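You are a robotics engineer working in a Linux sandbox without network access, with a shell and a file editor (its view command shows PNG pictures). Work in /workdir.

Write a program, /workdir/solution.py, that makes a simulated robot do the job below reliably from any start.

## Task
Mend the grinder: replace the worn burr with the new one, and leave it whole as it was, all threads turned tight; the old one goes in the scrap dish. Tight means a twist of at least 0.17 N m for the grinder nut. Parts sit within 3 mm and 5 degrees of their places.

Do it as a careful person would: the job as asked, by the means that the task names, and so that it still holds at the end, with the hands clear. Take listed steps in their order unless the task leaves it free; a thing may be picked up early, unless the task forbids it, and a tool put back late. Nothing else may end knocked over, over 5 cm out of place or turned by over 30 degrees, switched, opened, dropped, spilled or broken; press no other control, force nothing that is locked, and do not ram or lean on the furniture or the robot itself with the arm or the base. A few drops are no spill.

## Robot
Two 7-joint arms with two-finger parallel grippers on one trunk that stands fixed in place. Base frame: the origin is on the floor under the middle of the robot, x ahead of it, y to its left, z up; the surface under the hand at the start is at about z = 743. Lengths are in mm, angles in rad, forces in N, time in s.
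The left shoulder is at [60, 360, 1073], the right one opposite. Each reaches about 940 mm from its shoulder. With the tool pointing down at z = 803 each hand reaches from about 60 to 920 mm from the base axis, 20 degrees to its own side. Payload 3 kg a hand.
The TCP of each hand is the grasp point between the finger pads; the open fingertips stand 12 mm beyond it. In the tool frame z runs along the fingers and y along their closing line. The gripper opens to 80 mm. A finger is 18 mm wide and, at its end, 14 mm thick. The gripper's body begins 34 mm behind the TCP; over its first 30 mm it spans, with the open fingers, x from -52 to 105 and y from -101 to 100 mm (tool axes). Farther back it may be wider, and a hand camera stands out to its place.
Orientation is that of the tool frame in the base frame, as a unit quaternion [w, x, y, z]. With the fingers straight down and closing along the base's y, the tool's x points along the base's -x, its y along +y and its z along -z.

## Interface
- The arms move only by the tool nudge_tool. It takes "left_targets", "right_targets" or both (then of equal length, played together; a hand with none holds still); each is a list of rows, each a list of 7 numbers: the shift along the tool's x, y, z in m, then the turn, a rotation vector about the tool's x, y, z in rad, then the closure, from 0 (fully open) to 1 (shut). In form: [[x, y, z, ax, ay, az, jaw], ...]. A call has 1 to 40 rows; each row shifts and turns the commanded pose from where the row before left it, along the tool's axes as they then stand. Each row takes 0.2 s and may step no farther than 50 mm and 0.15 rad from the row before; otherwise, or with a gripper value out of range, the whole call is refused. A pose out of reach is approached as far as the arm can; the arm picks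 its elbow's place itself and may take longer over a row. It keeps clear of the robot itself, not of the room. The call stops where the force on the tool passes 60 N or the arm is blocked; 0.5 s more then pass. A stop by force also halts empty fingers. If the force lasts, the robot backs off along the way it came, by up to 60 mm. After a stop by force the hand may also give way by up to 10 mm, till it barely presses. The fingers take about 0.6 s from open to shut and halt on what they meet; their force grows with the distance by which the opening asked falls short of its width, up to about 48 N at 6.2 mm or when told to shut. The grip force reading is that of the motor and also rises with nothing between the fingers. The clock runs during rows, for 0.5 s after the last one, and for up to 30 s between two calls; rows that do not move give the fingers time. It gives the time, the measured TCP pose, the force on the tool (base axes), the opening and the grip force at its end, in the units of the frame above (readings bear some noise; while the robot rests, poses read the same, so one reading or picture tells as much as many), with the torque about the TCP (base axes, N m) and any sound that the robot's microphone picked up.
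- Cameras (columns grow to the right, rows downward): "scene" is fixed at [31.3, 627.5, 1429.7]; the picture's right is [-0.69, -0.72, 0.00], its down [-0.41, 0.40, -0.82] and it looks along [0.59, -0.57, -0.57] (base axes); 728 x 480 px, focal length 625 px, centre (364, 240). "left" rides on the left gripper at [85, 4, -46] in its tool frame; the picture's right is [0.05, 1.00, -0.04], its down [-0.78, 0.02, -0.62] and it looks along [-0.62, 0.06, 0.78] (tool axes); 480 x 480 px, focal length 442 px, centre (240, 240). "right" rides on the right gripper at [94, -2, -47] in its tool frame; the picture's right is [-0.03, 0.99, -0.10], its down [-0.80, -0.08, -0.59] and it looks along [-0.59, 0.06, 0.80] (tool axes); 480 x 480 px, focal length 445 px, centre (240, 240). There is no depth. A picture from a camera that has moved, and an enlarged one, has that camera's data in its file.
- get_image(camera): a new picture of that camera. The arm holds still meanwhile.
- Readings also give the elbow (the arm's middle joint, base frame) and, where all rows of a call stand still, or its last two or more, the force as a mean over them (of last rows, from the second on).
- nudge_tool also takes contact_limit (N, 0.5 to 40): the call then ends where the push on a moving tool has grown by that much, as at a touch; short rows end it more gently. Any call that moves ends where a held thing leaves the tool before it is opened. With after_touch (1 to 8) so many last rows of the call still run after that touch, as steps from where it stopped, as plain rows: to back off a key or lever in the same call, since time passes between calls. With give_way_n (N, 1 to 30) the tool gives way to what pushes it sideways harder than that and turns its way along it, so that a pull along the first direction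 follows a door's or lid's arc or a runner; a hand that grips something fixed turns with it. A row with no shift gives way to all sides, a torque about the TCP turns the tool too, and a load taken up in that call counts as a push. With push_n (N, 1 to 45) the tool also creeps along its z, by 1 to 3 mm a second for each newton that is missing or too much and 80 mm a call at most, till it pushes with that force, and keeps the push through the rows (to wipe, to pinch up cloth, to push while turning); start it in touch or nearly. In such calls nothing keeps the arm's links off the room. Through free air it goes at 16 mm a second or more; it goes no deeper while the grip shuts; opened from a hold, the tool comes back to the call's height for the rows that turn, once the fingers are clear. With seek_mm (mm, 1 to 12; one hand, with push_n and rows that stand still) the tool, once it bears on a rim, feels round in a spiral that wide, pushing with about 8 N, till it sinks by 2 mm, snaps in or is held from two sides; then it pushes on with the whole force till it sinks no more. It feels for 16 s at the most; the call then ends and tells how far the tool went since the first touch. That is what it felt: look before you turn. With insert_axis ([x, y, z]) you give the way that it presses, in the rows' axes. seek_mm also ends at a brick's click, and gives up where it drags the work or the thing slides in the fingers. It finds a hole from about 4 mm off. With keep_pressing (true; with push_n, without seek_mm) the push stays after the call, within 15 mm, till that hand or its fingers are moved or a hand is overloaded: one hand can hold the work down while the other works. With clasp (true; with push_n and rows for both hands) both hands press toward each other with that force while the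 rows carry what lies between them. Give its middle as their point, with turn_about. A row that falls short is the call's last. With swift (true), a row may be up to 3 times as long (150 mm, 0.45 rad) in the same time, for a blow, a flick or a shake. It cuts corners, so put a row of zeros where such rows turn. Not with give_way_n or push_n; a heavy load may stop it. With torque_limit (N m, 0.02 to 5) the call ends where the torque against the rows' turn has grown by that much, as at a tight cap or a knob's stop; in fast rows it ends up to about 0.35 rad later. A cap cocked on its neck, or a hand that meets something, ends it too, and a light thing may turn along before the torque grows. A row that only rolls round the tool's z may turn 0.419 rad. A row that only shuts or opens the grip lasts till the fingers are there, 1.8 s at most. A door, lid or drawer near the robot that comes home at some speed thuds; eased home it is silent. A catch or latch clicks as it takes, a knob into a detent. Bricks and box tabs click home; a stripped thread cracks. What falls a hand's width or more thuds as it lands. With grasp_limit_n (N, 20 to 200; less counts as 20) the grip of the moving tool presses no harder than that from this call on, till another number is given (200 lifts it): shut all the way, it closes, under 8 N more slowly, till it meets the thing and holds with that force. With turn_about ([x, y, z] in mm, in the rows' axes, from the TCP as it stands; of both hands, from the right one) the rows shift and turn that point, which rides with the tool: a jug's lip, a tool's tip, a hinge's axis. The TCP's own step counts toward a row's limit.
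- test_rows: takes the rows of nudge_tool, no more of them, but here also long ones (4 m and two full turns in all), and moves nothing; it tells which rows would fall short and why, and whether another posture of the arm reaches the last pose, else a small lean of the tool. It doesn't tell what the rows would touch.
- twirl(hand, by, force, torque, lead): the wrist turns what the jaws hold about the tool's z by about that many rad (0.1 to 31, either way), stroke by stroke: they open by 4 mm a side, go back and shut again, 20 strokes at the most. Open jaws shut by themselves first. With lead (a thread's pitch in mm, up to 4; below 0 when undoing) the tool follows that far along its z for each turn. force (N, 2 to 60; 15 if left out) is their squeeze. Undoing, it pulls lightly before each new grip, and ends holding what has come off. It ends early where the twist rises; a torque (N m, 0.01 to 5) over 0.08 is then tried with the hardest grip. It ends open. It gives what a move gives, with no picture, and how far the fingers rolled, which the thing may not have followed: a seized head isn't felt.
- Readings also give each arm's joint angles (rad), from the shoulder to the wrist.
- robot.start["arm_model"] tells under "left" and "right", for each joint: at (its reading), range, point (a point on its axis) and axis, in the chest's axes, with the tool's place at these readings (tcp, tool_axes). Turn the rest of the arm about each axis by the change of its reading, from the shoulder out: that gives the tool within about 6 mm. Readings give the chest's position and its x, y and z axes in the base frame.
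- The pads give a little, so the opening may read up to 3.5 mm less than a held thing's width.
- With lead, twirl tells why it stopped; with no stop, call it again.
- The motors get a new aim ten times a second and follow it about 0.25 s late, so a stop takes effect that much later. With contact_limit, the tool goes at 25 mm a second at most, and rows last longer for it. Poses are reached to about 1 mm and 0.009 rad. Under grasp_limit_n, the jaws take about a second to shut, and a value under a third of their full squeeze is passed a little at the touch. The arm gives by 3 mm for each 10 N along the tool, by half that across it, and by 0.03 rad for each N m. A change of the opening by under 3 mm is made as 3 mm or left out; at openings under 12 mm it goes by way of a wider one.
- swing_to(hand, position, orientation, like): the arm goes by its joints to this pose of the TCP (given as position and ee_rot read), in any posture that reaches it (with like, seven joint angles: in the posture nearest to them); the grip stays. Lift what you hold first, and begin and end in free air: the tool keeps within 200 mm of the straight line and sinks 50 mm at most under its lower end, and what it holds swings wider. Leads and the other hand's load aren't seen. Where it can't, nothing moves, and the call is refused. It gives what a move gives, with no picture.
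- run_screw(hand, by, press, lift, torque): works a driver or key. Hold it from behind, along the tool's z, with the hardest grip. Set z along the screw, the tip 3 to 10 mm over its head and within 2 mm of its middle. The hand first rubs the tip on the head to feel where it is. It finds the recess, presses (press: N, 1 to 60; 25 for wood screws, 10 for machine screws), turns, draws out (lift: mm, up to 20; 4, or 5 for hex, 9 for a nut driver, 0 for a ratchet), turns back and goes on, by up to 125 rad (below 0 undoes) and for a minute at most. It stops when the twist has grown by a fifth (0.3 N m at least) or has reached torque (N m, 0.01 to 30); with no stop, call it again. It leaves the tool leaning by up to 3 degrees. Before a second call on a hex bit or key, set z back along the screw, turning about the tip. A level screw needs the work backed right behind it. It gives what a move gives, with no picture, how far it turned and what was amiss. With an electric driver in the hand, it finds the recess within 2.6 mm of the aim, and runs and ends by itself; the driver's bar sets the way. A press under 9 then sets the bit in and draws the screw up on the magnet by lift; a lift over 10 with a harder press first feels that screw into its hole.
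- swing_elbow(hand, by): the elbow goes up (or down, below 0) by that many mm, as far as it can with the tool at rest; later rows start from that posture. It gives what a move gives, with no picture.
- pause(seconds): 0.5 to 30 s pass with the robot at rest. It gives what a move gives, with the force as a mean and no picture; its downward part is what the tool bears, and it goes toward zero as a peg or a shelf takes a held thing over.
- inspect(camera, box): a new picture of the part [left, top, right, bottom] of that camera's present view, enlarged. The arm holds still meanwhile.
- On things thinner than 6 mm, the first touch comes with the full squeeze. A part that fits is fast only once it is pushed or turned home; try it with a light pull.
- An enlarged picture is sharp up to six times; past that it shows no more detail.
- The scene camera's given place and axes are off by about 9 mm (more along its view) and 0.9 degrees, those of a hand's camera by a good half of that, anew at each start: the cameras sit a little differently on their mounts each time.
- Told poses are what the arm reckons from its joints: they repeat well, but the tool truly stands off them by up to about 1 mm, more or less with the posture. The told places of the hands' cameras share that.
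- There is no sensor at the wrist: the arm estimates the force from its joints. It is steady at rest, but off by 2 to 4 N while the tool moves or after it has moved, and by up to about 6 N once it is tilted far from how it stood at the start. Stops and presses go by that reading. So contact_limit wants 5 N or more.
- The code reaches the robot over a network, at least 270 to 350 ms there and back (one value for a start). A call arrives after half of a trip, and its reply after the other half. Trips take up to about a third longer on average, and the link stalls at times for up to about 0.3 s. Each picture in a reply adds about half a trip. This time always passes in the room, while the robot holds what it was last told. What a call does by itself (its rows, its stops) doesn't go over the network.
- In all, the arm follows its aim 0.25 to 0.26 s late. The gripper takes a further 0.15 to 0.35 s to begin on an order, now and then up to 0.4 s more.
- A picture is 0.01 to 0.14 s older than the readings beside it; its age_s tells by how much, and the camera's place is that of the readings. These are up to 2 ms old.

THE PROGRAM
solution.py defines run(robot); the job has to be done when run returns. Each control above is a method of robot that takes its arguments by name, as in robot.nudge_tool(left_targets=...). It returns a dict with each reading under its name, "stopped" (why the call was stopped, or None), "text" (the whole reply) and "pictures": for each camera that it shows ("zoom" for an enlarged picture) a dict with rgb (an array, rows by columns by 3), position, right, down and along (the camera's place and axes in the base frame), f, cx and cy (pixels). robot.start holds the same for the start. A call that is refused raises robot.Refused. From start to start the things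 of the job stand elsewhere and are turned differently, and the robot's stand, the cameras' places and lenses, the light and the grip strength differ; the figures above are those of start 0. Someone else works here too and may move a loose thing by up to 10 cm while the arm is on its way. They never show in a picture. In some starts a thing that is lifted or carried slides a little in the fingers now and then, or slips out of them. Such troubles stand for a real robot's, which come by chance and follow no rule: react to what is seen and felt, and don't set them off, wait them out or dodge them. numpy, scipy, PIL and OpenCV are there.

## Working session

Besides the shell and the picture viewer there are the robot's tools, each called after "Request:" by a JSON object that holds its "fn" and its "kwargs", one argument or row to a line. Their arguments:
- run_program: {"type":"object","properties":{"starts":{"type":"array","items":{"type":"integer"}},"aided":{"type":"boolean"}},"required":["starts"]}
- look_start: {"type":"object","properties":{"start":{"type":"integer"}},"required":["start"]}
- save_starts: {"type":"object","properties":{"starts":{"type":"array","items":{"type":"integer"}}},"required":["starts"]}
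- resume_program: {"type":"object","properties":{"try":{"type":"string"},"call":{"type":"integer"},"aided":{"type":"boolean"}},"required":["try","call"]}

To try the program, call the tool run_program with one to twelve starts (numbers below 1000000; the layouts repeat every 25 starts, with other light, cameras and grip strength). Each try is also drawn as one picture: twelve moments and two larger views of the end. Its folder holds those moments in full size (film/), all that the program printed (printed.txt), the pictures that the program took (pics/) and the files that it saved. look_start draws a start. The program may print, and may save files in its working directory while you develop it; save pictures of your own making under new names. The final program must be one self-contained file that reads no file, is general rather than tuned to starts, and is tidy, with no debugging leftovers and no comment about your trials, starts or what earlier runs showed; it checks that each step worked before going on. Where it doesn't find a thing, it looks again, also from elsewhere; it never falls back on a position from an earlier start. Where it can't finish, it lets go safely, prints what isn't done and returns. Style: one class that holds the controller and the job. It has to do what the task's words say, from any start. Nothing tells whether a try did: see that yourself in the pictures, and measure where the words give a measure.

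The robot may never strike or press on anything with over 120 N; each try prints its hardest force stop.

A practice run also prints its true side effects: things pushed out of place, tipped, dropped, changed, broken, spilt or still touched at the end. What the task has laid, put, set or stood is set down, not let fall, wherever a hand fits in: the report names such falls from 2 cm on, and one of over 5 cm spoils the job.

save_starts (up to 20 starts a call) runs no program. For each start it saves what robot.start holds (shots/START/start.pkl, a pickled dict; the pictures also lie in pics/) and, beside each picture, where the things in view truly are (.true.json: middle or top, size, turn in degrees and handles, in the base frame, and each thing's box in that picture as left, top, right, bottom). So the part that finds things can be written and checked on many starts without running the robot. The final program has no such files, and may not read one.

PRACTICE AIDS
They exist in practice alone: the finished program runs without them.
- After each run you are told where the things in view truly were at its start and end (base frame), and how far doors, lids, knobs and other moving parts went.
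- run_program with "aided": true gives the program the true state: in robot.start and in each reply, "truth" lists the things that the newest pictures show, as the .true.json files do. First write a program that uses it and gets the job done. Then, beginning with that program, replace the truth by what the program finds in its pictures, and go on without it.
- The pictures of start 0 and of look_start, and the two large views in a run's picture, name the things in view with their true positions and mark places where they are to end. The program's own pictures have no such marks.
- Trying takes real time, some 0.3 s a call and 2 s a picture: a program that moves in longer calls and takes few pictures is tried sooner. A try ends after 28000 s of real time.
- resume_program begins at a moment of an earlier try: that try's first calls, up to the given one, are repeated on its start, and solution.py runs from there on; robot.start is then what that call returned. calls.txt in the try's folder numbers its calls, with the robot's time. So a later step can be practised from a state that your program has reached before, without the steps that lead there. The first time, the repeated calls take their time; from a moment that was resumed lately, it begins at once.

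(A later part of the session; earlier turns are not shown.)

Request:
{"fn": "run_program", "kwargs": {
  "starts": [186,187,188,189,190,191,192,193,194,195,196,197]
}}

```text
start 186: the program ran to its end; ended at 838 s after 351 calls; force stops 0; side effects: none; picture: runs/061_start186/film.png
truly, at the start (base frame, mm): grinder foot middle [514.0, -139.0, 813.0], turned -116.0 degrees; burr middle [384.0, -16.0, 744.0], turned -72.0 degrees; grinder barrel middle [514.0, -139.0, 801.0], turned -116.0 degrees; grinder head middle [514.0, -139.0, 864.0], turned -116.0 degrees; grinder nut middle [514.0, -139.0, 895.0], turned 177.0 degrees; mill scrap top [552.0, 15.0, 734.0], turned -97.0 degrees; scrap dish middle [552.0, 15.0, 736.0], turned -97.0 degrees
truly, at the end (base frame, mm): grinder foot middle [512.0, -141.0, 813.0], turned -119.0 degrees; grinder barrel middle [513.0, -140.0, 801.0], turned -109.0 degrees; grinder head middle [512.0, -141.0, 864.0], turned -109.0 degrees; grinder nut middle [512.0, -141.0, 894.0], turned -67.0 degrees; worn burr middle [553.0, 13.0, 744.0], turned -58.0 degrees; mill scrap top [552.0, 15.0, 734.0], turned -97.0 degrees; scrap dish middle [552.0, 15.0, 736.0], turned -97.0 degrees; spares dish middle [412.0, -21.0, 736.0], turned -107.0 degrees
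The grinder is mended.

start 187: the program ran to its end; ended at 896 s after 366 calls; force stops 0; side effects: none; picture: runs/061_start187/film.png
truly, at the start (base frame, mm): grinder foot middle [513.0, 28.0, 818.0], turned -41.0 degrees; burr middle [336.0, 95.0, 751.0], turned -8.0 degrees; grinder barrel middle [513.0, 28.0, 806.0], turned -41.0 degrees; grinder head middle [513.0, 28.0, 868.0], turned -41.0 degrees; grinder nut middle [513.0, 28.0, 897.0], turned -41.0 degrees; mill scrap top [521.0, 143.0, 742.0], turned -74.0 degrees
truly, at the end (base frame, mm): grinder foot middle [515.0, 26.0, 818.0], turned -41.0 degrees; grinder barrel middle [514.0, 26.0, 806.0], turned -31.0 degrees; grinder head middle [515.0, 25.0, 868.0], turned -31.0 degrees; grinder nut middle [515.0, 26.0, 897.0], turned -46.0 degrees; worn burr middle [523.0, 144.0, 751.0], turned 170.0 degrees; mill scrap top [522.0, 144.0, 742.0], turned -74.0 degrees; scrap dish middle [522.0, 144.0, 744.0], turned -74.0 degrees; spares dish middle [347.0, 82.0, 744.0], turned -67.0 degrees
The grinder is mended.

start 188: the program ran to its end; ended at 889 s after 367 calls; force stops 0; side effects: none; picture: runs/061_start188/film.png
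truly, at the start (base frame, mm): grinder foot middle [347.0, -161.0, 828.0], turned -85.0 degrees; burr middle [385.0, 0.0, 761.0], turned 37.0 degrees; grinder barrel middle [347.0, -161.0, 816.0], turned -85.0 degrees; grinder head middle [347.0, -161.0, 877.0], turned -85.0 degrees; grinder nut middle [347.0, -161.0, 906.0], turned -85.0 degrees; mill scrap top [520.0, -149.0, 752.0], turned -133.0 degrees; spares dish middle [372.0, -7.0, 754.0], turned -98.0 degrees
truly, at the end (base frame, mm): grinder foot middle [350.0, -163.0, 828.0], turned -86.0 degrees; burr middle [350.0, -163.0, 778.0], turned -27.0 degrees; grinder barrel middle [351.0, -164.0, 816.0], turned -61.0 degrees; grinder head middle [350.0, -164.0, 877.0], turned -76.0 degrees; grinder nut middle [350.0, -163.0, 906.0], turned -66.0 degrees; worn burr middle [519.0, -150.0, 761.0], turned 41.0 degrees; mill scrap top [521.0, -149.0, 752.0], turned -133.0 degrees; scrap dish middle [521.0, -149.0, 754.0], turned -133.0 degrees; spares dish middle [372.0, -7.0, 754.0], turned -98.0 degrees
Trying again: the barrel is not where it was.
The grinder is mended.

start 189: the program ran to its end; ended at 1090 s after 449 calls; force stops 0; side effects: none; picture: runs/061_start189/film.png
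truly, at the start (base frame, mm): grinder foot middle [713.0, -97.0, 811.0], turned -3.0 degrees; burr middle [525.0, -7.0, 746.0], turned -18.0 degrees; grinder barrel middle [713.0, -97.0, 799.0], turned -3.0 degrees; grinder head middle [713.0, -97.0, 859.0], turned -3.0 degrees; grinder nut middle [713.0, -97.0, 887.0], turned -3.0 degrees; mill scrap top [699.0, 134.0, 737.0], turned -19.0 degrees; scrap dish middle [699.0, 134.0, 739.0], turned -19.0 degrees; spares dish middle [543.0, -27.0, 739.0], turned -36.0 degrees
truly, at the end (base frame, mm): grinder foot middle [716.0, -101.0, 811.0], turned -3.0 degrees; burr middle [717.0, -101.0, 762.0], turned -33.0 degrees; grinder barrel middle [718.0, -102.0, 799.0], turned -3.0 degrees; grinder head middle [717.0, -101.0, 859.0], turned 27.0 degrees; grinder nut middle [716.0, -101.0, 887.0], turned 25.0 degrees; worn burr middle [695.0, 132.0, 746.0], turned -22.0 degrees; mill scrap top [699.0, 134.0, 737.0], turned -19.0 degrees; spares dish middle [543.0, -27.0, 739.0], turned -36.0 degrees
Trying again: the head sticks on the shaft.
Trying again: the nut slipped out of the fingers.
The grinder is mended.

start 190: the program ran to its end; ended at 857 s after 346 calls; force stops 0; side effects: none; picture: runs/061_start190/film.png
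truly, at the start (base frame, mm): grinder foot middle [579.0, 74.0, 820.0], turned -83.0 degrees; burr middle [460.0, 78.0, 753.0], turned -166.0 degrees; grinder barrel middle [579.0, 74.0, 808.0], turned -83.0 degrees; grinder head middle [579.0, 74.0, 870.0], turned -83.0 degrees; grinder nut middle [579.0, 74.0, 899.0], turned -83.0 degrees; mill scrap top [685.0, 120.0, 744.0], turned -66.0 degrees
truly, at the end (base frame, mm): grinder foot middle [580.0, 72.0, 820.0], turned -84.0 degrees; grinder barrel middle [581.0, 73.0, 808.0], turned -75.0 degrees; grinder head middle [581.0, 72.0, 870.0], turned -75.0 degrees; grinder nut middle [580.0, 72.0, 899.0], turned -60.0 degrees; worn burr middle [685.0, 122.0, 753.0], turned -76.0 degrees; mill scrap top [685.0, 120.0, 744.0], turned -66.0 degrees; spares dish middle [467.0, 96.0, 746.0], turned -36.0 degrees; scrap dish middle [685.0, 120.0, 746.0], turned -66.0 degrees
The grinder is mended.

start 191: the program ran to its end; ended at 1018 s after 393 calls; force stops 0; side effects: none; picture: runs/061_start191/film.png
truly, at the start (base frame, mm): grinder foot middle [714.0, -8.0, 814.0], turned -96.0 degrees; burr middle [504.0, 39.0, 750.0], turned -7.0 degrees; grinder barrel middle [714.0, -8.0, 802.0], turned -96.0 degrees; grinder head middle [714.0, -8.0, 861.0], turned -96.0 degrees; grinder nut middle [714.0, -8.0, 890.0], turned -144.0 degrees; mill scrap top [744.0, 132.0, 741.0], turned -77.0 degrees; scrap dish middle [744.0, 132.0, 743.0], turned -77.0 degrees; spares dish middle [520.0, 14.0, 743.0], turned -130.0 degrees
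truly, at the end (base frame, mm): grinder foot middle [716.0, -12.0, 814.0], turned -101.0 degrees; grinder barrel middle [716.0, -13.0, 802.0], turned -96.0 degrees; grinder head middle [717.0, -12.0, 861.0], turned -96.0 degrees; grinder nut middle [716.0, -12.0, 888.0], turned -100.0 degrees; worn burr middle [744.0, 127.0, 750.0], turned -92.0 degrees; mill scrap top [744.0, 132.0, 741.0], turned -77.0 degrees; spares dish middle [520.0, 14.0, 743.0], turned -130.0 degrees; scrap dish middle [744.0, 132.0, 743.0], turned -77.0 degrees
The grinder is mended.

start 192: the program ran to its end; ended at 834 s after 343 calls; force stops 0; side effects: none; picture: runs/061_start192/film.png
truly, at the start (base frame, mm): grinder foot middle [554.0, -223.0, 826.0], turned -75.0 degrees; burr middle [412.0, 19.0, 762.0], turned 17.0 degrees; grinder barrel middle [554.0, -223.0, 814.0], turned -75.0 degrees; grinder head middle [554.0, -223.0, 873.0], turned -75.0 degrees; grinder nut middle [554.0, -223.0, 902.0], turned 167.0 degrees; mill scrap top [570.0, -58.0, 753.0], turned -129.0 degrees; spares dish middle [426.0, 26.0, 755.0], turned -118.0 degrees; scrap dish middle [570.0, -58.0, 755.0], turned -129.0 degrees
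truly, at the end (base frame, mm): grinder foot middle [556.0, -226.0, 826.0], turned -75.0 degrees; burr middle [556.0, -227.0, 778.0], turned 16.0 degrees; grinder barrel middle [556.0, -227.0, 814.0], turned -62.0 degrees; grinder head middle [556.0, -226.0, 873.0], turned -62.0 degrees; grinder nut middle [556.0, -226.0, 901.0], turned -25.0 degrees; worn burr middle [572.0, -56.0, 762.0], turned -8.0 degrees; mill scrap top [570.0, -58.0, 753.0], turned -129.0 degrees; scrap dish middle [570.0, -58.0, 755.0], turned -129.0 degrees
The grinder is mended.

start 193: the program ran to its end; ended at 919 s after 366 calls; force stops 0; side effects: none; picture: runs/061_start193/film.png
truly, at the start (base frame, mm): grinder foot middle [505.0, -95.0, 820.0], turned -114.0 degrees; burr middle [375.0, 54.0, 751.0], turned -157.0 degrees; grinder barrel middle [505.0, -95.0, 808.0], turned -114.0 degrees; grinder head middle [505.0, -95.0, 871.0], turned -114.0 degrees; grinder nut middle [505.0, -95.0, 901.0], turned -143.0 degrees; mill scrap top [545.0, 61.0, 742.0], turned -24.0 degrees; box leaflet middle [784.0, -504.0, 875.0], turned -98.0 degrees; scrap dish middle [545.0, 61.0, 744.0], turned -24.0 degrees
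truly, at the end (base frame, mm): grinder foot middle [505.0, -98.0, 820.0], turned -116.0 degrees; grinder barrel middle [506.0, -98.0, 808.0], turned -107.0 degrees; grinder head middle [506.0, -98.0, 871.0], turned -106.0 degrees; grinder nut middle [505.0, -98.0, 900.0], turned -131.0 degrees; worn burr middle [546.0, 58.0, 751.0], turned -75.0 degrees; mill scrap top [545.0, 61.0, 742.0], turned -24.0 degrees; scrap dish middle [545.0, 61.0, 744.0], turned -24.0 degrees; spares dish middle [392.0, 65.0, 744.0], turned -128.0 degrees; grinder leaflet middle [847.0, -74.0, 875.0], turned -98.0 degrees
The grinder is mended.

start 194: the program ran to its end; ended at 950 s after 370 calls; force stops 0; side effects: none; picture: runs/061_start194/film.png
truly, at the start (base frame, mm): grinder foot middle [533.0, -114.0, 811.0], turned -109.0 degrees; burr middle [479.0, 107.0, 745.0], turned 32.0 degrees; grinder barrel middle [533.0, -114.0, 799.0], turned -109.0 degrees; grinder head middle [533.0, -114.0, 860.0], turned -109.0 degrees; grinder nut middle [533.0, -114.0, 889.0], turned -109.0 degrees; mill scrap top [645.0, -18.0, 736.0], turned -94.0 degrees; spares dish middle [466.0, 115.0, 738.0], turned -102.0 degrees; scrap dish middle [645.0, -18.0, 738.0], turned -94.0 degrees
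truly, at the end (base frame, mm): grinder foot middle [534.0, -118.0, 811.0], turned -110.0 degrees; burr middle [535.0, -117.0, 762.0], turned -17.0 degrees; grinder barrel middle [536.0, -117.0, 799.0], turned -101.0 degrees; grinder head middle [535.0, -118.0, 860.0], turned -102.0 degrees; grinder nut middle [534.0, -118.0, 889.0], turned -89.0 degrees; worn burr middle [645.0, -17.0, 745.0], turned -95.0 degrees; mill scrap top [645.0, -18.0, 736.0], turned -94.0 degrees; scrap dish middle [645.0, -18.0, 738.0], turned -94.0 degrees
The grinder is mended.

start 195: the program ran to its end; ended at 930 s after 366 calls; force stops 0; side effects: none; picture: runs/061_start195/film.png
truly, at the start (base frame, mm): grinder foot middle [587.0, -62.0, 824.0], turned -71.0 degrees; burr middle [398.0, 71.0, 759.0], turned 137.0 degrees; grinder barrel middle [587.0, -62.0, 813.0], turned -71.0 degrees; grinder head middle [587.0, -62.0, 873.0], turned -71.0 degrees; grinder nut middle [587.0, -62.0, 901.0], turned -71.0 degrees; mill scrap top [681.0, 127.0, 750.0], turned -71.0 degrees; scrap dish middle [681.0, 127.0, 752.0], turned -71.0 degrees; grinder leaflet middle [925.0, 41.0, 883.0], turned -83.0 degrees; spares dish middle [412.0, 67.0, 752.0], turned -77.0 degrees
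truly, at the end (base frame, mm): grinder foot middle [588.0, -67.0, 824.0], turned -73.0 degrees; grinder barrel middle [588.0, -68.0, 813.0], turned -63.0 degrees; grinder head middle [588.0, -67.0, 873.0], turned -62.0 degrees; grinder nut middle [588.0, -67.0, 901.0], turned -130.0 degrees; worn burr middle [681.0, 127.0, 759.0], turned -172.0 degrees; mill scrap top [681.0, 127.0, 750.0], turned -71.0 degrees
The grinder is mended.

start 196: the program ran to its end; ended at 858 s after 364 calls; force stops 0; side effects: none; picture: runs/061_start196/film.png
truly, at the start (base frame, mm): grinder foot middle [598.0, -31.0, 829.0], turned -97.0 degrees; burr middle [678.0, 139.0, 759.0], turned -107.0 degrees; grinder barrel middle [598.0, -31.0, 817.0], turned -97.0 degrees; grinder head middle [598.0, -31.0, 881.0], turned -97.0 degrees; grinder nut middle [598.0, -31.0, 912.0], turned -135.0 degrees; mill scrap top [711.0, -96.0, 749.0], turned -50.0 degrees
truly, at the end (base frame, mm): grinder foot middle [599.0, -34.0, 829.0], turned -97.0 degrees; burr middle [600.0, -34.0, 777.0], turned -11.0 degrees; grinder barrel middle [599.0, -33.0, 817.0], turned -106.0 degrees; grinder head middle [599.0, -33.0, 881.0], turned -88.0 degrees; grinder nut middle [599.0, -34.0, 911.0], turned -59.0 degrees; worn burr middle [709.0, -96.0, 759.0], turned -134.0 degrees; mill scrap top [711.0, -96.0, 749.0], turned -50.0 degrees; scrap dish middle [711.0, -96.0, 751.0], turned -50.0 degrees; spares dish middle [687.0, 123.0, 751.0], turned -77.0 degrees
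Trying again: the head is not where it was.
The grinder is mended.

start 197: the program ran to its end; ended at 855 s after 355 calls; force stops 0; side effects: none; picture: runs/061_start197/film.png
truly, at the start (base frame, mm): grinder foot middle [560.0, 25.0, 823.0], turned -109.0 degrees; burr middle [540.0, 194.0, 758.0], turned -87.0 degrees; grinder barrel middle [560.0, 25.0, 811.0], turned -109.0 degrees; grinder head middle [560.0, 25.0, 870.0], turned -109.0 degrees; grinder nut middle [560.0, 25.0, 899.0], turned 155.0 degrees; mill scrap top [698.0, 141.0, 749.0], turned -151.0 degrees; spares dish middle [524.0, 208.0, 751.0], turned -73.0 degrees; scrap dish middle [698.0, 141.0, 751.0], turned -151.0 degrees
truly, at the end (base frame, mm): grinder foot middle [561.0, 22.0, 823.0], turned -110.0 degrees; burr middle [561.0, 21.0, 774.0], turned 42.0 degrees; grinder barrel middle [561.0, 22.0, 811.0], turned -99.0 degrees; grinder head middle [561.0, 22.0, 870.0], turned -97.0 degrees; grinder nut middle [561.0, 22.0, 898.0], turned -103.0 degrees; worn burr middle [699.0, 141.0, 758.0], turned -99.0 degrees; mill scrap top [698.0, 141.0, 749.0], turned -151.0 degrees; spares dish middle [524.0, 208.0, 751.0], turned -73.0 degrees; scrap dish middle [698.0, 141.0, 751.0], turned -151.0 degrees
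The grinder is mended.
```

```bash
cd /workdir && cmp solution.py data/solution_v10.py
```

```text
(no output)
```

Request:
{"fn": "run_program", "kwargs": {
  "starts": [198,199,200,201,202,203,204,205,206,207,208,209]
}}

```text
start 198: the program ran to its end; ended at 1194 s after 501 calls; force stops 0; side effects: none; picture: runs/062_start198/film.png
truly, at the start (base frame, mm): grinder foot middle [458.0, -43.0, 828.0], turned -161.0 degrees; burr middle [395.0, 99.0, 762.0], turned -57.0 degrees; grinder barrel middle [458.0, -43.0, 816.0], turned -161.0 degrees; grinder head middle [458.0, -43.0, 876.0], turned -161.0 degrees; grinder nut middle [458.0, -43.0, 904.0], turned -161.0 degrees; mill scrap top [632.0, 58.0, 753.0], turned -11.0 degrees; scrap dish middle [632.0, 58.0, 755.0], turned -11.0 degrees; grinder leaflet middle [848.0, 60.0, 875.0], turned -80.0 degrees; spares dish middle [419.0, 106.0, 755.0], turned -62.0 degrees
truly, at the end (base frame, mm): grinder foot middle [460.0, -44.0, 828.0], turned -159.0 degrees; grinder barrel middle [461.0, -45.0, 816.0], turned -149.0 degrees; grinder head middle [461.0, -44.0, 876.0], turned -148.0 degrees; grinder nut middle [460.0, -44.0, 904.0], turned -88.0 degrees; worn burr middle [631.0, 56.0, 762.0], turned -178.0 degrees; mill scrap top [632.0, 58.0, 753.0], turned -11.0 degrees; spares dish middle [419.0, 106.0, 755.0], turned -62.0 degrees; scrap dish middle [632.0, 58.0, 755.0], turned -11.0 degrees
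Trying again: the nut slipped out of the fingers.
Trying again: the nut is not where it was.
Trying again: the nut slipped out of the fingers.
Trying again: the nut is not where it was.
Trying again: the right arm fell short.
Trying again: the nut is not where it was.
Trying again: the nut is not where it was.
The grinder is mended.

start 199: the program ran to its end; ended at 918 s after 368 calls; force stops 0; side effects: none; picture: runs/062_start199/film.png
truly, at the start (base frame, mm): grinder foot middle [534.0, -74.0, 809.0], turned -121.0 degrees; burr middle [420.0, 31.0, 743.0], turned -50.0 degrees; grinder barrel middle [534.0, -74.0, 797.0], turned -121.0 degrees; grinder head middle [534.0, -74.0, 857.0], turned -121.0 degrees; grinder nut middle [534.0, -74.0, 886.0], turned -121.0 degrees; mill scrap top [639.0, 84.0, 734.0], turned -56.0 degrees; scrap dish middle [639.0, 84.0, 736.0], turned -56.0 degrees; box leaflet middle [915.0, -467.0, 865.0], turned -92.0 degrees
truly, at the end (base frame, mm): grinder foot middle [537.0, -78.0, 809.0], turned -117.0 degrees; grinder barrel middle [539.0, -77.0, 797.0], turned -106.0 degrees; grinder head middle [538.0, -77.0, 857.0], turned -104.0 degrees; grinder nut middle [537.0, -78.0, 886.0], turned -102.0 degrees; worn burr middle [640.0, 84.0, 743.0], turned -83.0 degrees; mill scrap top [639.0, 84.0, 734.0], turned -56.0 degrees; spares dish middle [435.0, 29.0, 736.0], turned -85.0 degrees; scrap dish middle [639.0, 84.0, 736.0], turned -56.0 degrees
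The grinder is mended.

start 200: the program ran to its end; ended at 870 s after 363 calls; force stops 0; side effects: none; picture: runs/062_start200/film.png
truly, at the start (base frame, mm): grinder foot middle [401.0, 61.0, 821.0], turned -144.0 degrees; burr middle [390.0, 204.0, 756.0], turned -31.0 degrees; grinder barrel middle [401.0, 61.0, 810.0], turned -144.0 degrees; grinder head middle [401.0, 61.0, 870.0], turned -144.0 degrees; grinder nut middle [401.0, 61.0, 899.0], turned -78.0 degrees; mill scrap top [549.0, 132.0, 747.0], turned -172.0 degrees; box leaflet middle [923.0, -260.0, 880.0], turned -80.0 degrees; spares dish middle [388.0, 219.0, 749.0], turned -82.0 degrees
truly, at the end (base frame, mm): grinder foot middle [399.0, 61.0, 821.0], turned -145.0 degrees; burr middle [399.0, 61.0, 772.0], turned -84.0 degrees; grinder barrel middle [400.0, 61.0, 809.0], turned -134.0 degrees; grinder head middle [399.0, 61.0, 870.0], turned -137.0 degrees; grinder nut middle [399.0, 61.0, 898.0], turned -155.0 degrees; worn burr middle [549.0, 132.0, 756.0], turned 59.0 degrees; mill scrap top [549.0, 132.0, 747.0], turned -172.0 degrees; spares dish middle [388.0, 219.0, 749.0], turned -82.0 degrees; scrap dish middle [549.0, 132.0, 749.0], turned -172.0 degrees
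The grinder is mended.

start 201: the program ran to its end; ended at 826 s after 346 calls; force stops 0; side effects: none; picture: runs/062_start201/film.png
truly, at the start (base frame, mm): grinder foot middle [500.0, -80.0, 819.0], turned -54.0 degrees; grinder barrel middle [500.0, -80.0, 808.0], turned -54.0 degrees; grinder head middle [500.0, -80.0, 866.0], turned -54.0 degrees; grinder nut middle [500.0, -80.0, 894.0], turned -55.0 degrees; mill scrap top [688.0, 22.0, 748.0], turned 73.0 degrees; scrap dish middle [688.0, 22.0, 750.0], turned 73.0 degrees; spares dish middle [523.0, 45.0, 750.0], turned -94.0 degrees; grinder leaflet middle [907.0, -14.0, 867.0], turned -81.0 degrees
truly, at the end (base frame, mm): grinder foot middle [502.0, -83.0, 819.0], turned -54.0 degrees; grinder barrel middle [504.0, -82.0, 808.0], turned -44.0 degrees; grinder head middle [503.0, -83.0, 866.0], turned -44.0 degrees; grinder nut middle [502.0, -83.0, 893.0], turned -86.0 degrees; worn burr middle [690.0, 21.0, 757.0], turned 176.0 degrees; mill scrap top [689.0, 22.0, 748.0], turned 72.0 degrees; spares dish middle [523.0, 45.0, 750.0], turned -94.0 degrees; scrap dish middle [689.0, 22.0, 750.0], turned 72.0 degrees
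The grinder is mended.

start 202: the program ran to its end; ended at 883 s after 355 calls; force stops 0; side effects: none; picture: runs/062_start202/film.png
truly, at the start (base frame, mm): grinder foot middle [584.0, -170.0, 817.0], turned -107.0 degrees; burr middle [371.0, -23.0, 751.0], turned 140.0 degrees; grinder barrel middle [584.0, -170.0, 805.0], turned -107.0 degrees; grinder head middle [584.0, -170.0, 866.0], turned -107.0 degrees; grinder nut middle [584.0, -170.0, 894.0], turned -107.0 degrees; mill scrap top [593.0, -24.0, 741.0], turned -140.0 degrees; spares dish middle [396.0, -28.0, 743.0], turned -117.0 degrees
truly, at the end (base frame, mm): grinder foot middle [584.0, -173.0, 817.0], turned -105.0 degrees; burr middle [585.0, -174.0, 767.0], turned 109.0 degrees; grinder barrel middle [585.0, -173.0, 805.0], turned -94.0 degrees; grinder head middle [584.0, -174.0, 866.0], turned -94.0 degrees; grinder nut middle [584.0, -173.0, 894.0], turned -58.0 degrees; worn burr middle [594.0, -23.0, 751.0], turned -37.0 degrees; mill scrap top [593.0, -24.0, 741.0], turned -140.0 degrees; grinder leaflet middle [842.0, -198.0, 864.0], turned -95.0 degrees; scrap dish middle [593.0, -24.0, 743.0], turned -140.0 degrees; spares dish middle [396.0, -28.0, 743.0], turned -117.0 degrees
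The grinder is mended.

start 203: the program ran to its end; ended at 451 s after 173 calls; force stops 0; side effects: mill barrel on the floor; picture: runs/062_start203/film.png
truly, at the start (base frame, mm): grinder foot middle [531.0, -129.0, 831.0], turned -122.0 degrees; burr middle [455.0, 15.0, 763.0], turned 172.0 degrees; grinder barrel middle [531.0, -129.0, 819.0], turned -122.0 degrees; grinder head middle [531.0, -129.0, 881.0], turned -122.0 degrees; grinder nut middle [531.0, -129.0, 911.0], turned -122.0 degrees; mill scrap top [695.0, -181.0, 753.0], turned -69.0 degrees; spares dish middle [484.0, 18.0, 755.0], turned -106.0 degrees
truly, at the end (base frame, mm): grinder foot middle [531.0, -130.0, 831.0], turned -122.0 degrees; burr middle [455.0, 15.0, 763.0], turned 172.0 degrees; grinder head middle [669.0, -371.0, 771.0], turned -140.0 degrees; grinder nut middle [528.0, -371.0, 757.0], turned 28.0 degrees; worn burr middle [531.0, -130.0, 780.0], turned -123.0 degrees; mill scrap top [695.0, -181.0, 753.0], turned -69.0 degrees; spares dish middle [484.0, 18.0, 755.0], turned -106.0 degrees; scrap dish middle [695.0, -181.0, 755.0], turned -69.0 degrees
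Trying again: the barrel slipped out of the fingers.
Giving up: the barrel was not found. Not done: lay aside the barrel, scrap the worn burr, put on the new burr, put on the barrel, put on the head, put on the nut, scrap the worn burr.

start 204: the program ran to its end; ended at 903 s after 360 calls; force stops 0; side effects: none; picture: runs/062_start204/film.png
truly, at the start (base frame, mm): grinder foot middle [585.0, -84.0, 828.0], turned -28.0 degrees; burr middle [422.0, -8.0, 762.0], turned 58.0 degrees; grinder barrel middle [585.0, -84.0, 817.0], turned -28.0 degrees; grinder head middle [585.0, -84.0, 877.0], turned -28.0 degrees; grinder nut middle [585.0, -84.0, 906.0], turned -173.0 degrees; mill scrap top [686.0, 59.0, 753.0], turned -60.0 degrees; scrap dish middle [686.0, 59.0, 755.0], turned -60.0 degrees
truly, at the end (base frame, mm): grinder foot middle [588.0, -87.0, 828.0], turned -26.0 degrees; grinder barrel middle [588.0, -86.0, 817.0], turned -13.0 degrees; grinder head middle [588.0, -87.0, 877.0], turned -12.0 degrees; grinder nut middle [588.0, -87.0, 906.0], turned -2.0 degrees; worn burr middle [685.0, 61.0, 762.0], turned -134.0 degrees; mill scrap top [686.0, 59.0, 753.0], turned -60.0 degrees; spares dish middle [439.0, 5.0, 755.0], turned -62.0 degrees; scrap dish middle [686.0, 59.0, 755.0], turned -60.0 degrees
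The grinder is mended.

start 205: the program ran to its end; ended at 877 s after 378 calls; force stops 0; side effects: none; picture: runs/062_start205/film.png
truly, at the start (base frame, mm): grinder foot middle [433.0, 46.0, 815.0], turned -160.0 degrees; burr middle [427.0, 172.0, 753.0], turned -108.0 degrees; grinder barrel middle [433.0, 46.0, 804.0], turned -160.0 degrees; grinder head middle [433.0, 46.0, 862.0], turned -160.0 degrees; grinder nut middle [433.0, 46.0, 891.0], turned 86.0 degrees; mill scrap top [581.0, 90.0, 744.0], turned -50.0 degrees; scrap dish middle [581.0, 90.0, 746.0], turned -50.0 degrees
truly, at the end (base frame, mm): grinder foot middle [434.0, 44.0, 815.0], turned -160.0 degrees; grinder barrel middle [435.0, 44.0, 804.0], turned -146.0 degrees; grinder head middle [435.0, 44.0, 862.0], turned -148.0 degrees; grinder nut middle [434.0, 44.0, 889.0], turned -139.0 degrees; worn burr middle [581.0, 90.0, 753.0], turned -157.0 degrees; mill scrap top [581.0, 90.0, 744.0], turned -50.0 degrees; scrap dish middle [581.0, 90.0, 746.0], turned -50.0 degrees; spares dish middle [417.0, 159.0, 746.0], turned -68.0 degrees
Trying again: the right arm was stopped: stopped in row 25 (right hand): the force on the tool changed by as much as was asked; the commanded pose now lies on the row's line, as far along as the tool got.
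The grinder is mended.

start 206: the program ran to its end; ended at 878 s after 364 calls; force stops 0; side effects: none; picture: runs/062_start206/film.png
truly, at the start (base frame, mm): grinder foot middle [764.0, -15.0, 821.0], turned -74.0 degrees; burr middle [457.0, 2.0, 757.0], turned 104.0 degrees; grinder barrel middle [764.0, -15.0, 809.0], turned -74.0 degrees; grinder head middle [764.0, -15.0, 869.0], turned -74.0 degrees; grinder nut middle [764.0, -15.0, 897.0], turned -74.0 degrees; mill scrap top [615.0, -33.0, 748.0], turned -75.0 degrees; scrap dish middle [615.0, -33.0, 750.0], turned -75.0 degrees; spares dish middle [456.0, 27.0, 750.0], turned -130.0 degrees
truly, at the end (base frame, mm): grinder foot middle [766.0, -19.0, 821.0], turned -75.0 degrees; grinder barrel middle [766.0, -21.0, 809.0], turned -59.0 degrees; grinder head middle [766.0, -20.0, 869.0], turned -65.0 degrees; grinder nut middle [766.0, -19.0, 896.0], turned -81.0 degrees; worn burr middle [613.0, -36.0, 757.0], turned -68.0 degrees; mill scrap top [615.0, -33.0, 748.0], turned -75.0 degrees; scrap dish middle [615.0, -33.0, 750.0], turned -75.0 degrees; grinder leaflet middle [946.0, -40.0, 881.0], turned -89.0 degrees; spares dish middle [456.0, 27.0, 750.0], turned -130.0 degrees
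The grinder is mended.

start 207: the program ran to its end; ended at 876 s after 350 calls; force stops 0; side effects: none; picture: runs/062_start207/film.png
truly, at the start (base frame, mm): grinder foot middle [477.0, 57.0, 824.0], turned -114.0 degrees; burr middle [317.0, 22.0, 761.0], turned -19.0 degrees; grinder barrel middle [477.0, 57.0, 813.0], turned -114.0 degrees; grinder head middle [477.0, 57.0, 871.0], turned -114.0 degrees; grinder nut middle [477.0, 57.0, 900.0], turned 96.0 degrees; mill scrap top [515.0, 201.0, 752.0], turned -75.0 degrees; scrap dish middle [515.0, 201.0, 754.0], turned -75.0 degrees; grinder leaflet middle [779.0, 107.0, 879.0], turned -84.0 degrees
truly, at the end (base frame, mm): grinder foot middle [480.0, 55.0, 824.0], turned -117.0 degrees; grinder barrel middle [481.0, 55.0, 813.0], turned -107.0 degrees; grinder head middle [480.0, 55.0, 871.0], turned -106.0 degrees; grinder nut middle [480.0, 55.0, 899.0], turned -132.0 degrees; worn burr middle [518.0, 202.0, 761.0], turned -77.0 degrees; mill scrap top [515.0, 201.0, 752.0], turned -75.0 degrees; spares dish middle [346.0, 26.0, 754.0], turned -81.0 degrees; scrap dish middle [515.0, 201.0, 754.0], turned -75.0 degrees; grinder leaflet middle [779.0, 107.0, 879.0], turned -84.0 degrees
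The grinder is mended.

start 208: the program ran to its end; ended at 928 s after 379 calls; force stops 0; side effects: none; picture: runs/062_start208/film.png
truly, at the start (base frame, mm): grinder foot middle [435.0, -60.0, 827.0], turned -118.0 degrees; burr middle [350.0, 141.0, 761.0], turned -74.0 degrees; grinder barrel middle [435.0, -60.0, 815.0], turned -118.0 degrees; grinder head middle [435.0, -60.0, 876.0], turned -118.0 degrees; grinder nut middle [435.0, -60.0, 906.0], turned 31.0 degrees; mill scrap top [535.0, 123.0, 752.0], turned -95.0 degrees; box leaflet middle [762.0, -432.0, 885.0], turned -93.0 degrees; scrap dish middle [535.0, 123.0, 754.0], turned -95.0 degrees; grinder leaflet middle [809.0, 5.0, 885.0], turned -92.0 degrees
truly, at the end (base frame, mm): grinder foot middle [434.0, -62.0, 827.0], turned -119.0 degrees; grinder barrel middle [434.0, -62.0, 815.0], turned -112.0 degrees; grinder head middle [434.0, -62.0, 876.0], turned -109.0 degrees; grinder nut middle [434.0, -62.0, 904.0], turned -113.0 degrees; worn burr middle [536.0, 123.0, 761.0], turned -100.0 degrees; mill scrap top [535.0, 123.0, 752.0], turned -95.0 degrees; spares dish middle [357.0, 114.0, 754.0], turned -99.0 degrees; scrap dish middle [535.0, 123.0, 754.0], turned -95.0 degrees
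Trying again: the barrel is not where it was.
The grinder is mended.

start 209: the program ran to its end; ended at 846 s after 353 calls; force stops 0; side effects: none; picture: runs/062_start209/film.png
truly, at the start (base frame, mm): grinder foot middle [658.0, -89.0, 814.0], turned -34.0 degrees; burr middle [565.0, 49.0, 749.0], turned -24.0 degrees; grinder barrel middle [658.0, -89.0, 802.0], turned -34.0 degrees; grinder head middle [658.0, -89.0, 862.0], turned -34.0 degrees; grinder nut middle [658.0, -89.0, 891.0], turned -34.0 degrees; mill scrap top [773.0, 24.0, 740.0], turned -73.0 degrees; spares dish middle [570.0, 35.0, 742.0], turned -69.0 degrees; scrap dish middle [773.0, 24.0, 742.0], turned -73.0 degrees
truly, at the end (base frame, mm): grinder foot middle [660.0, -91.0, 814.0], turned -35.0 degrees; burr middle [659.0, -91.0, 765.0], turned -6.0 degrees; grinder barrel middle [660.0, -92.0, 802.0], turned -15.0 degrees; grinder head middle [661.0, -91.0, 862.0], turned -26.0 degrees; grinder nut middle [660.0, -91.0, 890.0], turned -54.0 degrees; worn burr middle [773.0, 26.0, 749.0], turned -20.0 degrees; mill scrap top [773.0, 24.0, 740.0], turned -73.0 degrees; spares dish middle [570.0, 35.0, 742.0], turned -69.0 degrees; scrap dish middle [773.0, 24.0, 742.0], turned -73.0 degrees
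The grinder is mended.
```

```bash
cd /workdir && cmp solution.py data/solution_v10.py && echo same && ls runs | tail -15 && cat runs/062_start203/printed.txt && tail -40 runs/062_start203/calls.txt
```

```text
same
061_start195
061_start196
061_start197
062_start198
062_start199
062_start200
062_start201
062_start202
062_start203
062_start204
062_start205
062_start206
062_start207
062_start208
062_start209
Trying again: the barrel slipped out of the fingers.
Giving up: the barrel was not found. Not done: lay aside the barrel, scrap the worn burr, put on the new burr, put on the barrel, put on the head, put on the nut, scrap the worn burr.
134 369.7 s nudge_tool
135 375.7 s nudge_tool
136 376.1 s get_image
137 378.5 s nudge_tool
138 382.2 s nudge_tool
139 384.2 s nudge_tool
140 388.5 s nudge_tool
141 391.5 s test_rows
142 392.9 s nudge_tool
143 400.7 s nudge_tool
144 402.5 s nudge_tool
145 402.9 s get_image
146 403.7 s test_rows
147 408.3 s nudge_tool
148 408.8 s get_image
149 410.5 s test_rows
150 412.6 s nudge_tool
151 413.0 s get_image
152 414.7 s test_rows
153 417.4 s nudge_tool
154 417.9 s get_image
155 419.7 s test_rows
156 422.8 s nudge_tool
157 423.2 s get_image
158 424.8 s test_rows
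159 426.9 s nudge_tool
160 427.4 s get_image
161 429.2 s test_rows
162 431.2 s nudge_tool
163 431.6 s get_image
164 433.4 s test_rows
165 436.7 s nudge_tool
166 437.1 s get_image
167 438.9 s test_rows
168 442.3 s nudge_tool
169 442.7 s get_image
170 445.1 s nudge_tool
171 445.6 s test_rows
172 449.9 s nudge_tool
173 450.3 s get_image
```

View /workdir/runs/062_start203/film.png

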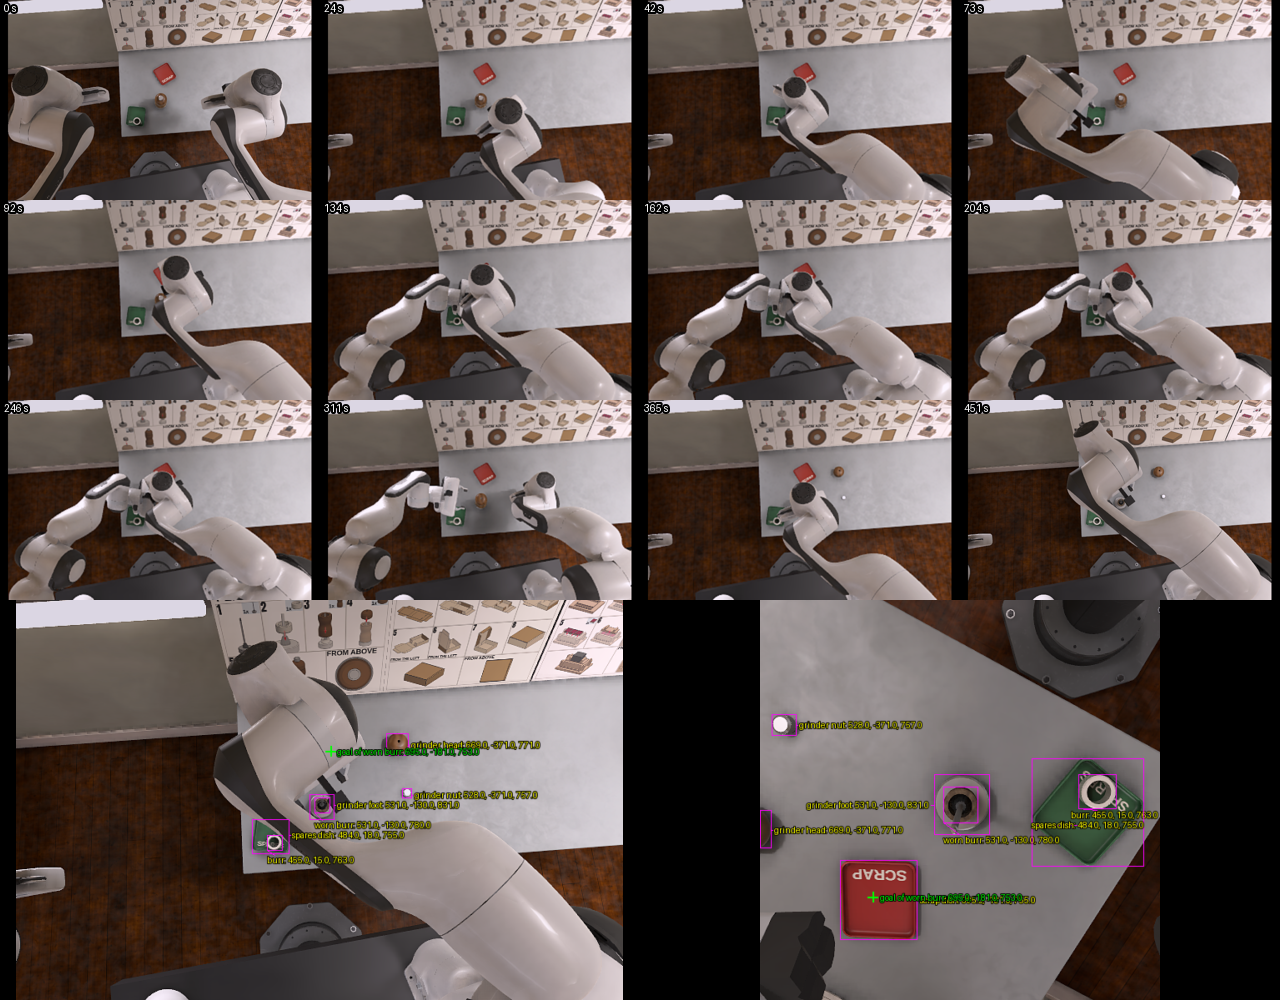

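```bash
cd /workdir
ls runs/062_start203 runs/062_start203/film runs/062_start203/pics | head -120; sed -n 120,146p runs/062_start203/calls.txt; cat runs/062_start205/printed.txt
```

```text
runs/062_start203:
calls.txt
film
film.png
pics
printed.txt
solution.py

runs/062_start203/film:
00_0s.png
01_24s.png
02_42s.png
03_73s.png
04_92s.png
05_134s.png
06_162s.png
07_204s.png
08_246s.png
09_311s.png
10_365s.png
11_451s.png

runs/062_start203/pics:
000_left.json
000_left.png
000_right.json
000_right.png
000_scene.json
000_scene.png
005_right.json
005_right.png
008_right.json
008_right.png
012_right.json
012_right.png
016_right.json
016_right.png
020_right.json
020_right.png
024_right.json
024_right.png
028_right.json
028_right.png
032_right.json
032_right.png
037_right.json
037_right.png
041_right.json
041_right.png
045_right.json
045_right.png
048_right.json
048_right.png
054_right.json
054_right.png
058_right.json
058_right.png
062_right.json
062_right.png
066_right.json
066_right.png
072_right.json
072_right.png
081_right.json
081_right.png
143_right.json
143_right.png
146_right.json
146_right.png
149_right.json
149_right.png
163_right.json
163_right.png
166_right.json
166_right.png
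171_right.json
171_right.png
181_right.json
181_right.png
184_right.json
184_right.png
188_right.json
188_right.png
191_right.json
191_right.png
194_right.json
194_right.png
197_right.json
197_right.png
200_right.json
200_right.png
204_right.json
204_right.png
207_right.json
207_right.png
211_right.json
211_right.png
120 330.1 s nudge_tool
121 332.4 s nudge_tool
122 335.7 s test_rows
123 337.1 s nudge_tool
124 346.8 s nudge_tool
125 352.5 s nudge_tool
126 355.2 s nudge_tool
127 356.6 s nudge_tool
128 358.8 s nudge_tool
129 359.1 s get_image
130 360.0 s test_rows
131 363.7 s nudge_tool
132 364.1 s get_image
133 365.4 s test_rows
134 369.7 s nudge_tool
135 375.7 s nudge_tool
136 376.1 s get_image
137 378.5 s nudge_tool
138 382.2 s nudge_tool
139 384.2 s nudge_tool
140 388.5 s nudge_tool
141 391.5 s test_rows
142 392.9 s nudge_tool
143 400.7 s nudge_tool
144 402.5 s nudge_tool
145 402.9 s get_image
146 403.7 s test_rows
Trying again: the right arm was stopped: stopped in row 25 (right hand): the force on the tool changed by as much as was asked; the commanded pose now lies on the row's line, as far along as the tool got.
The grinder is mended.
```

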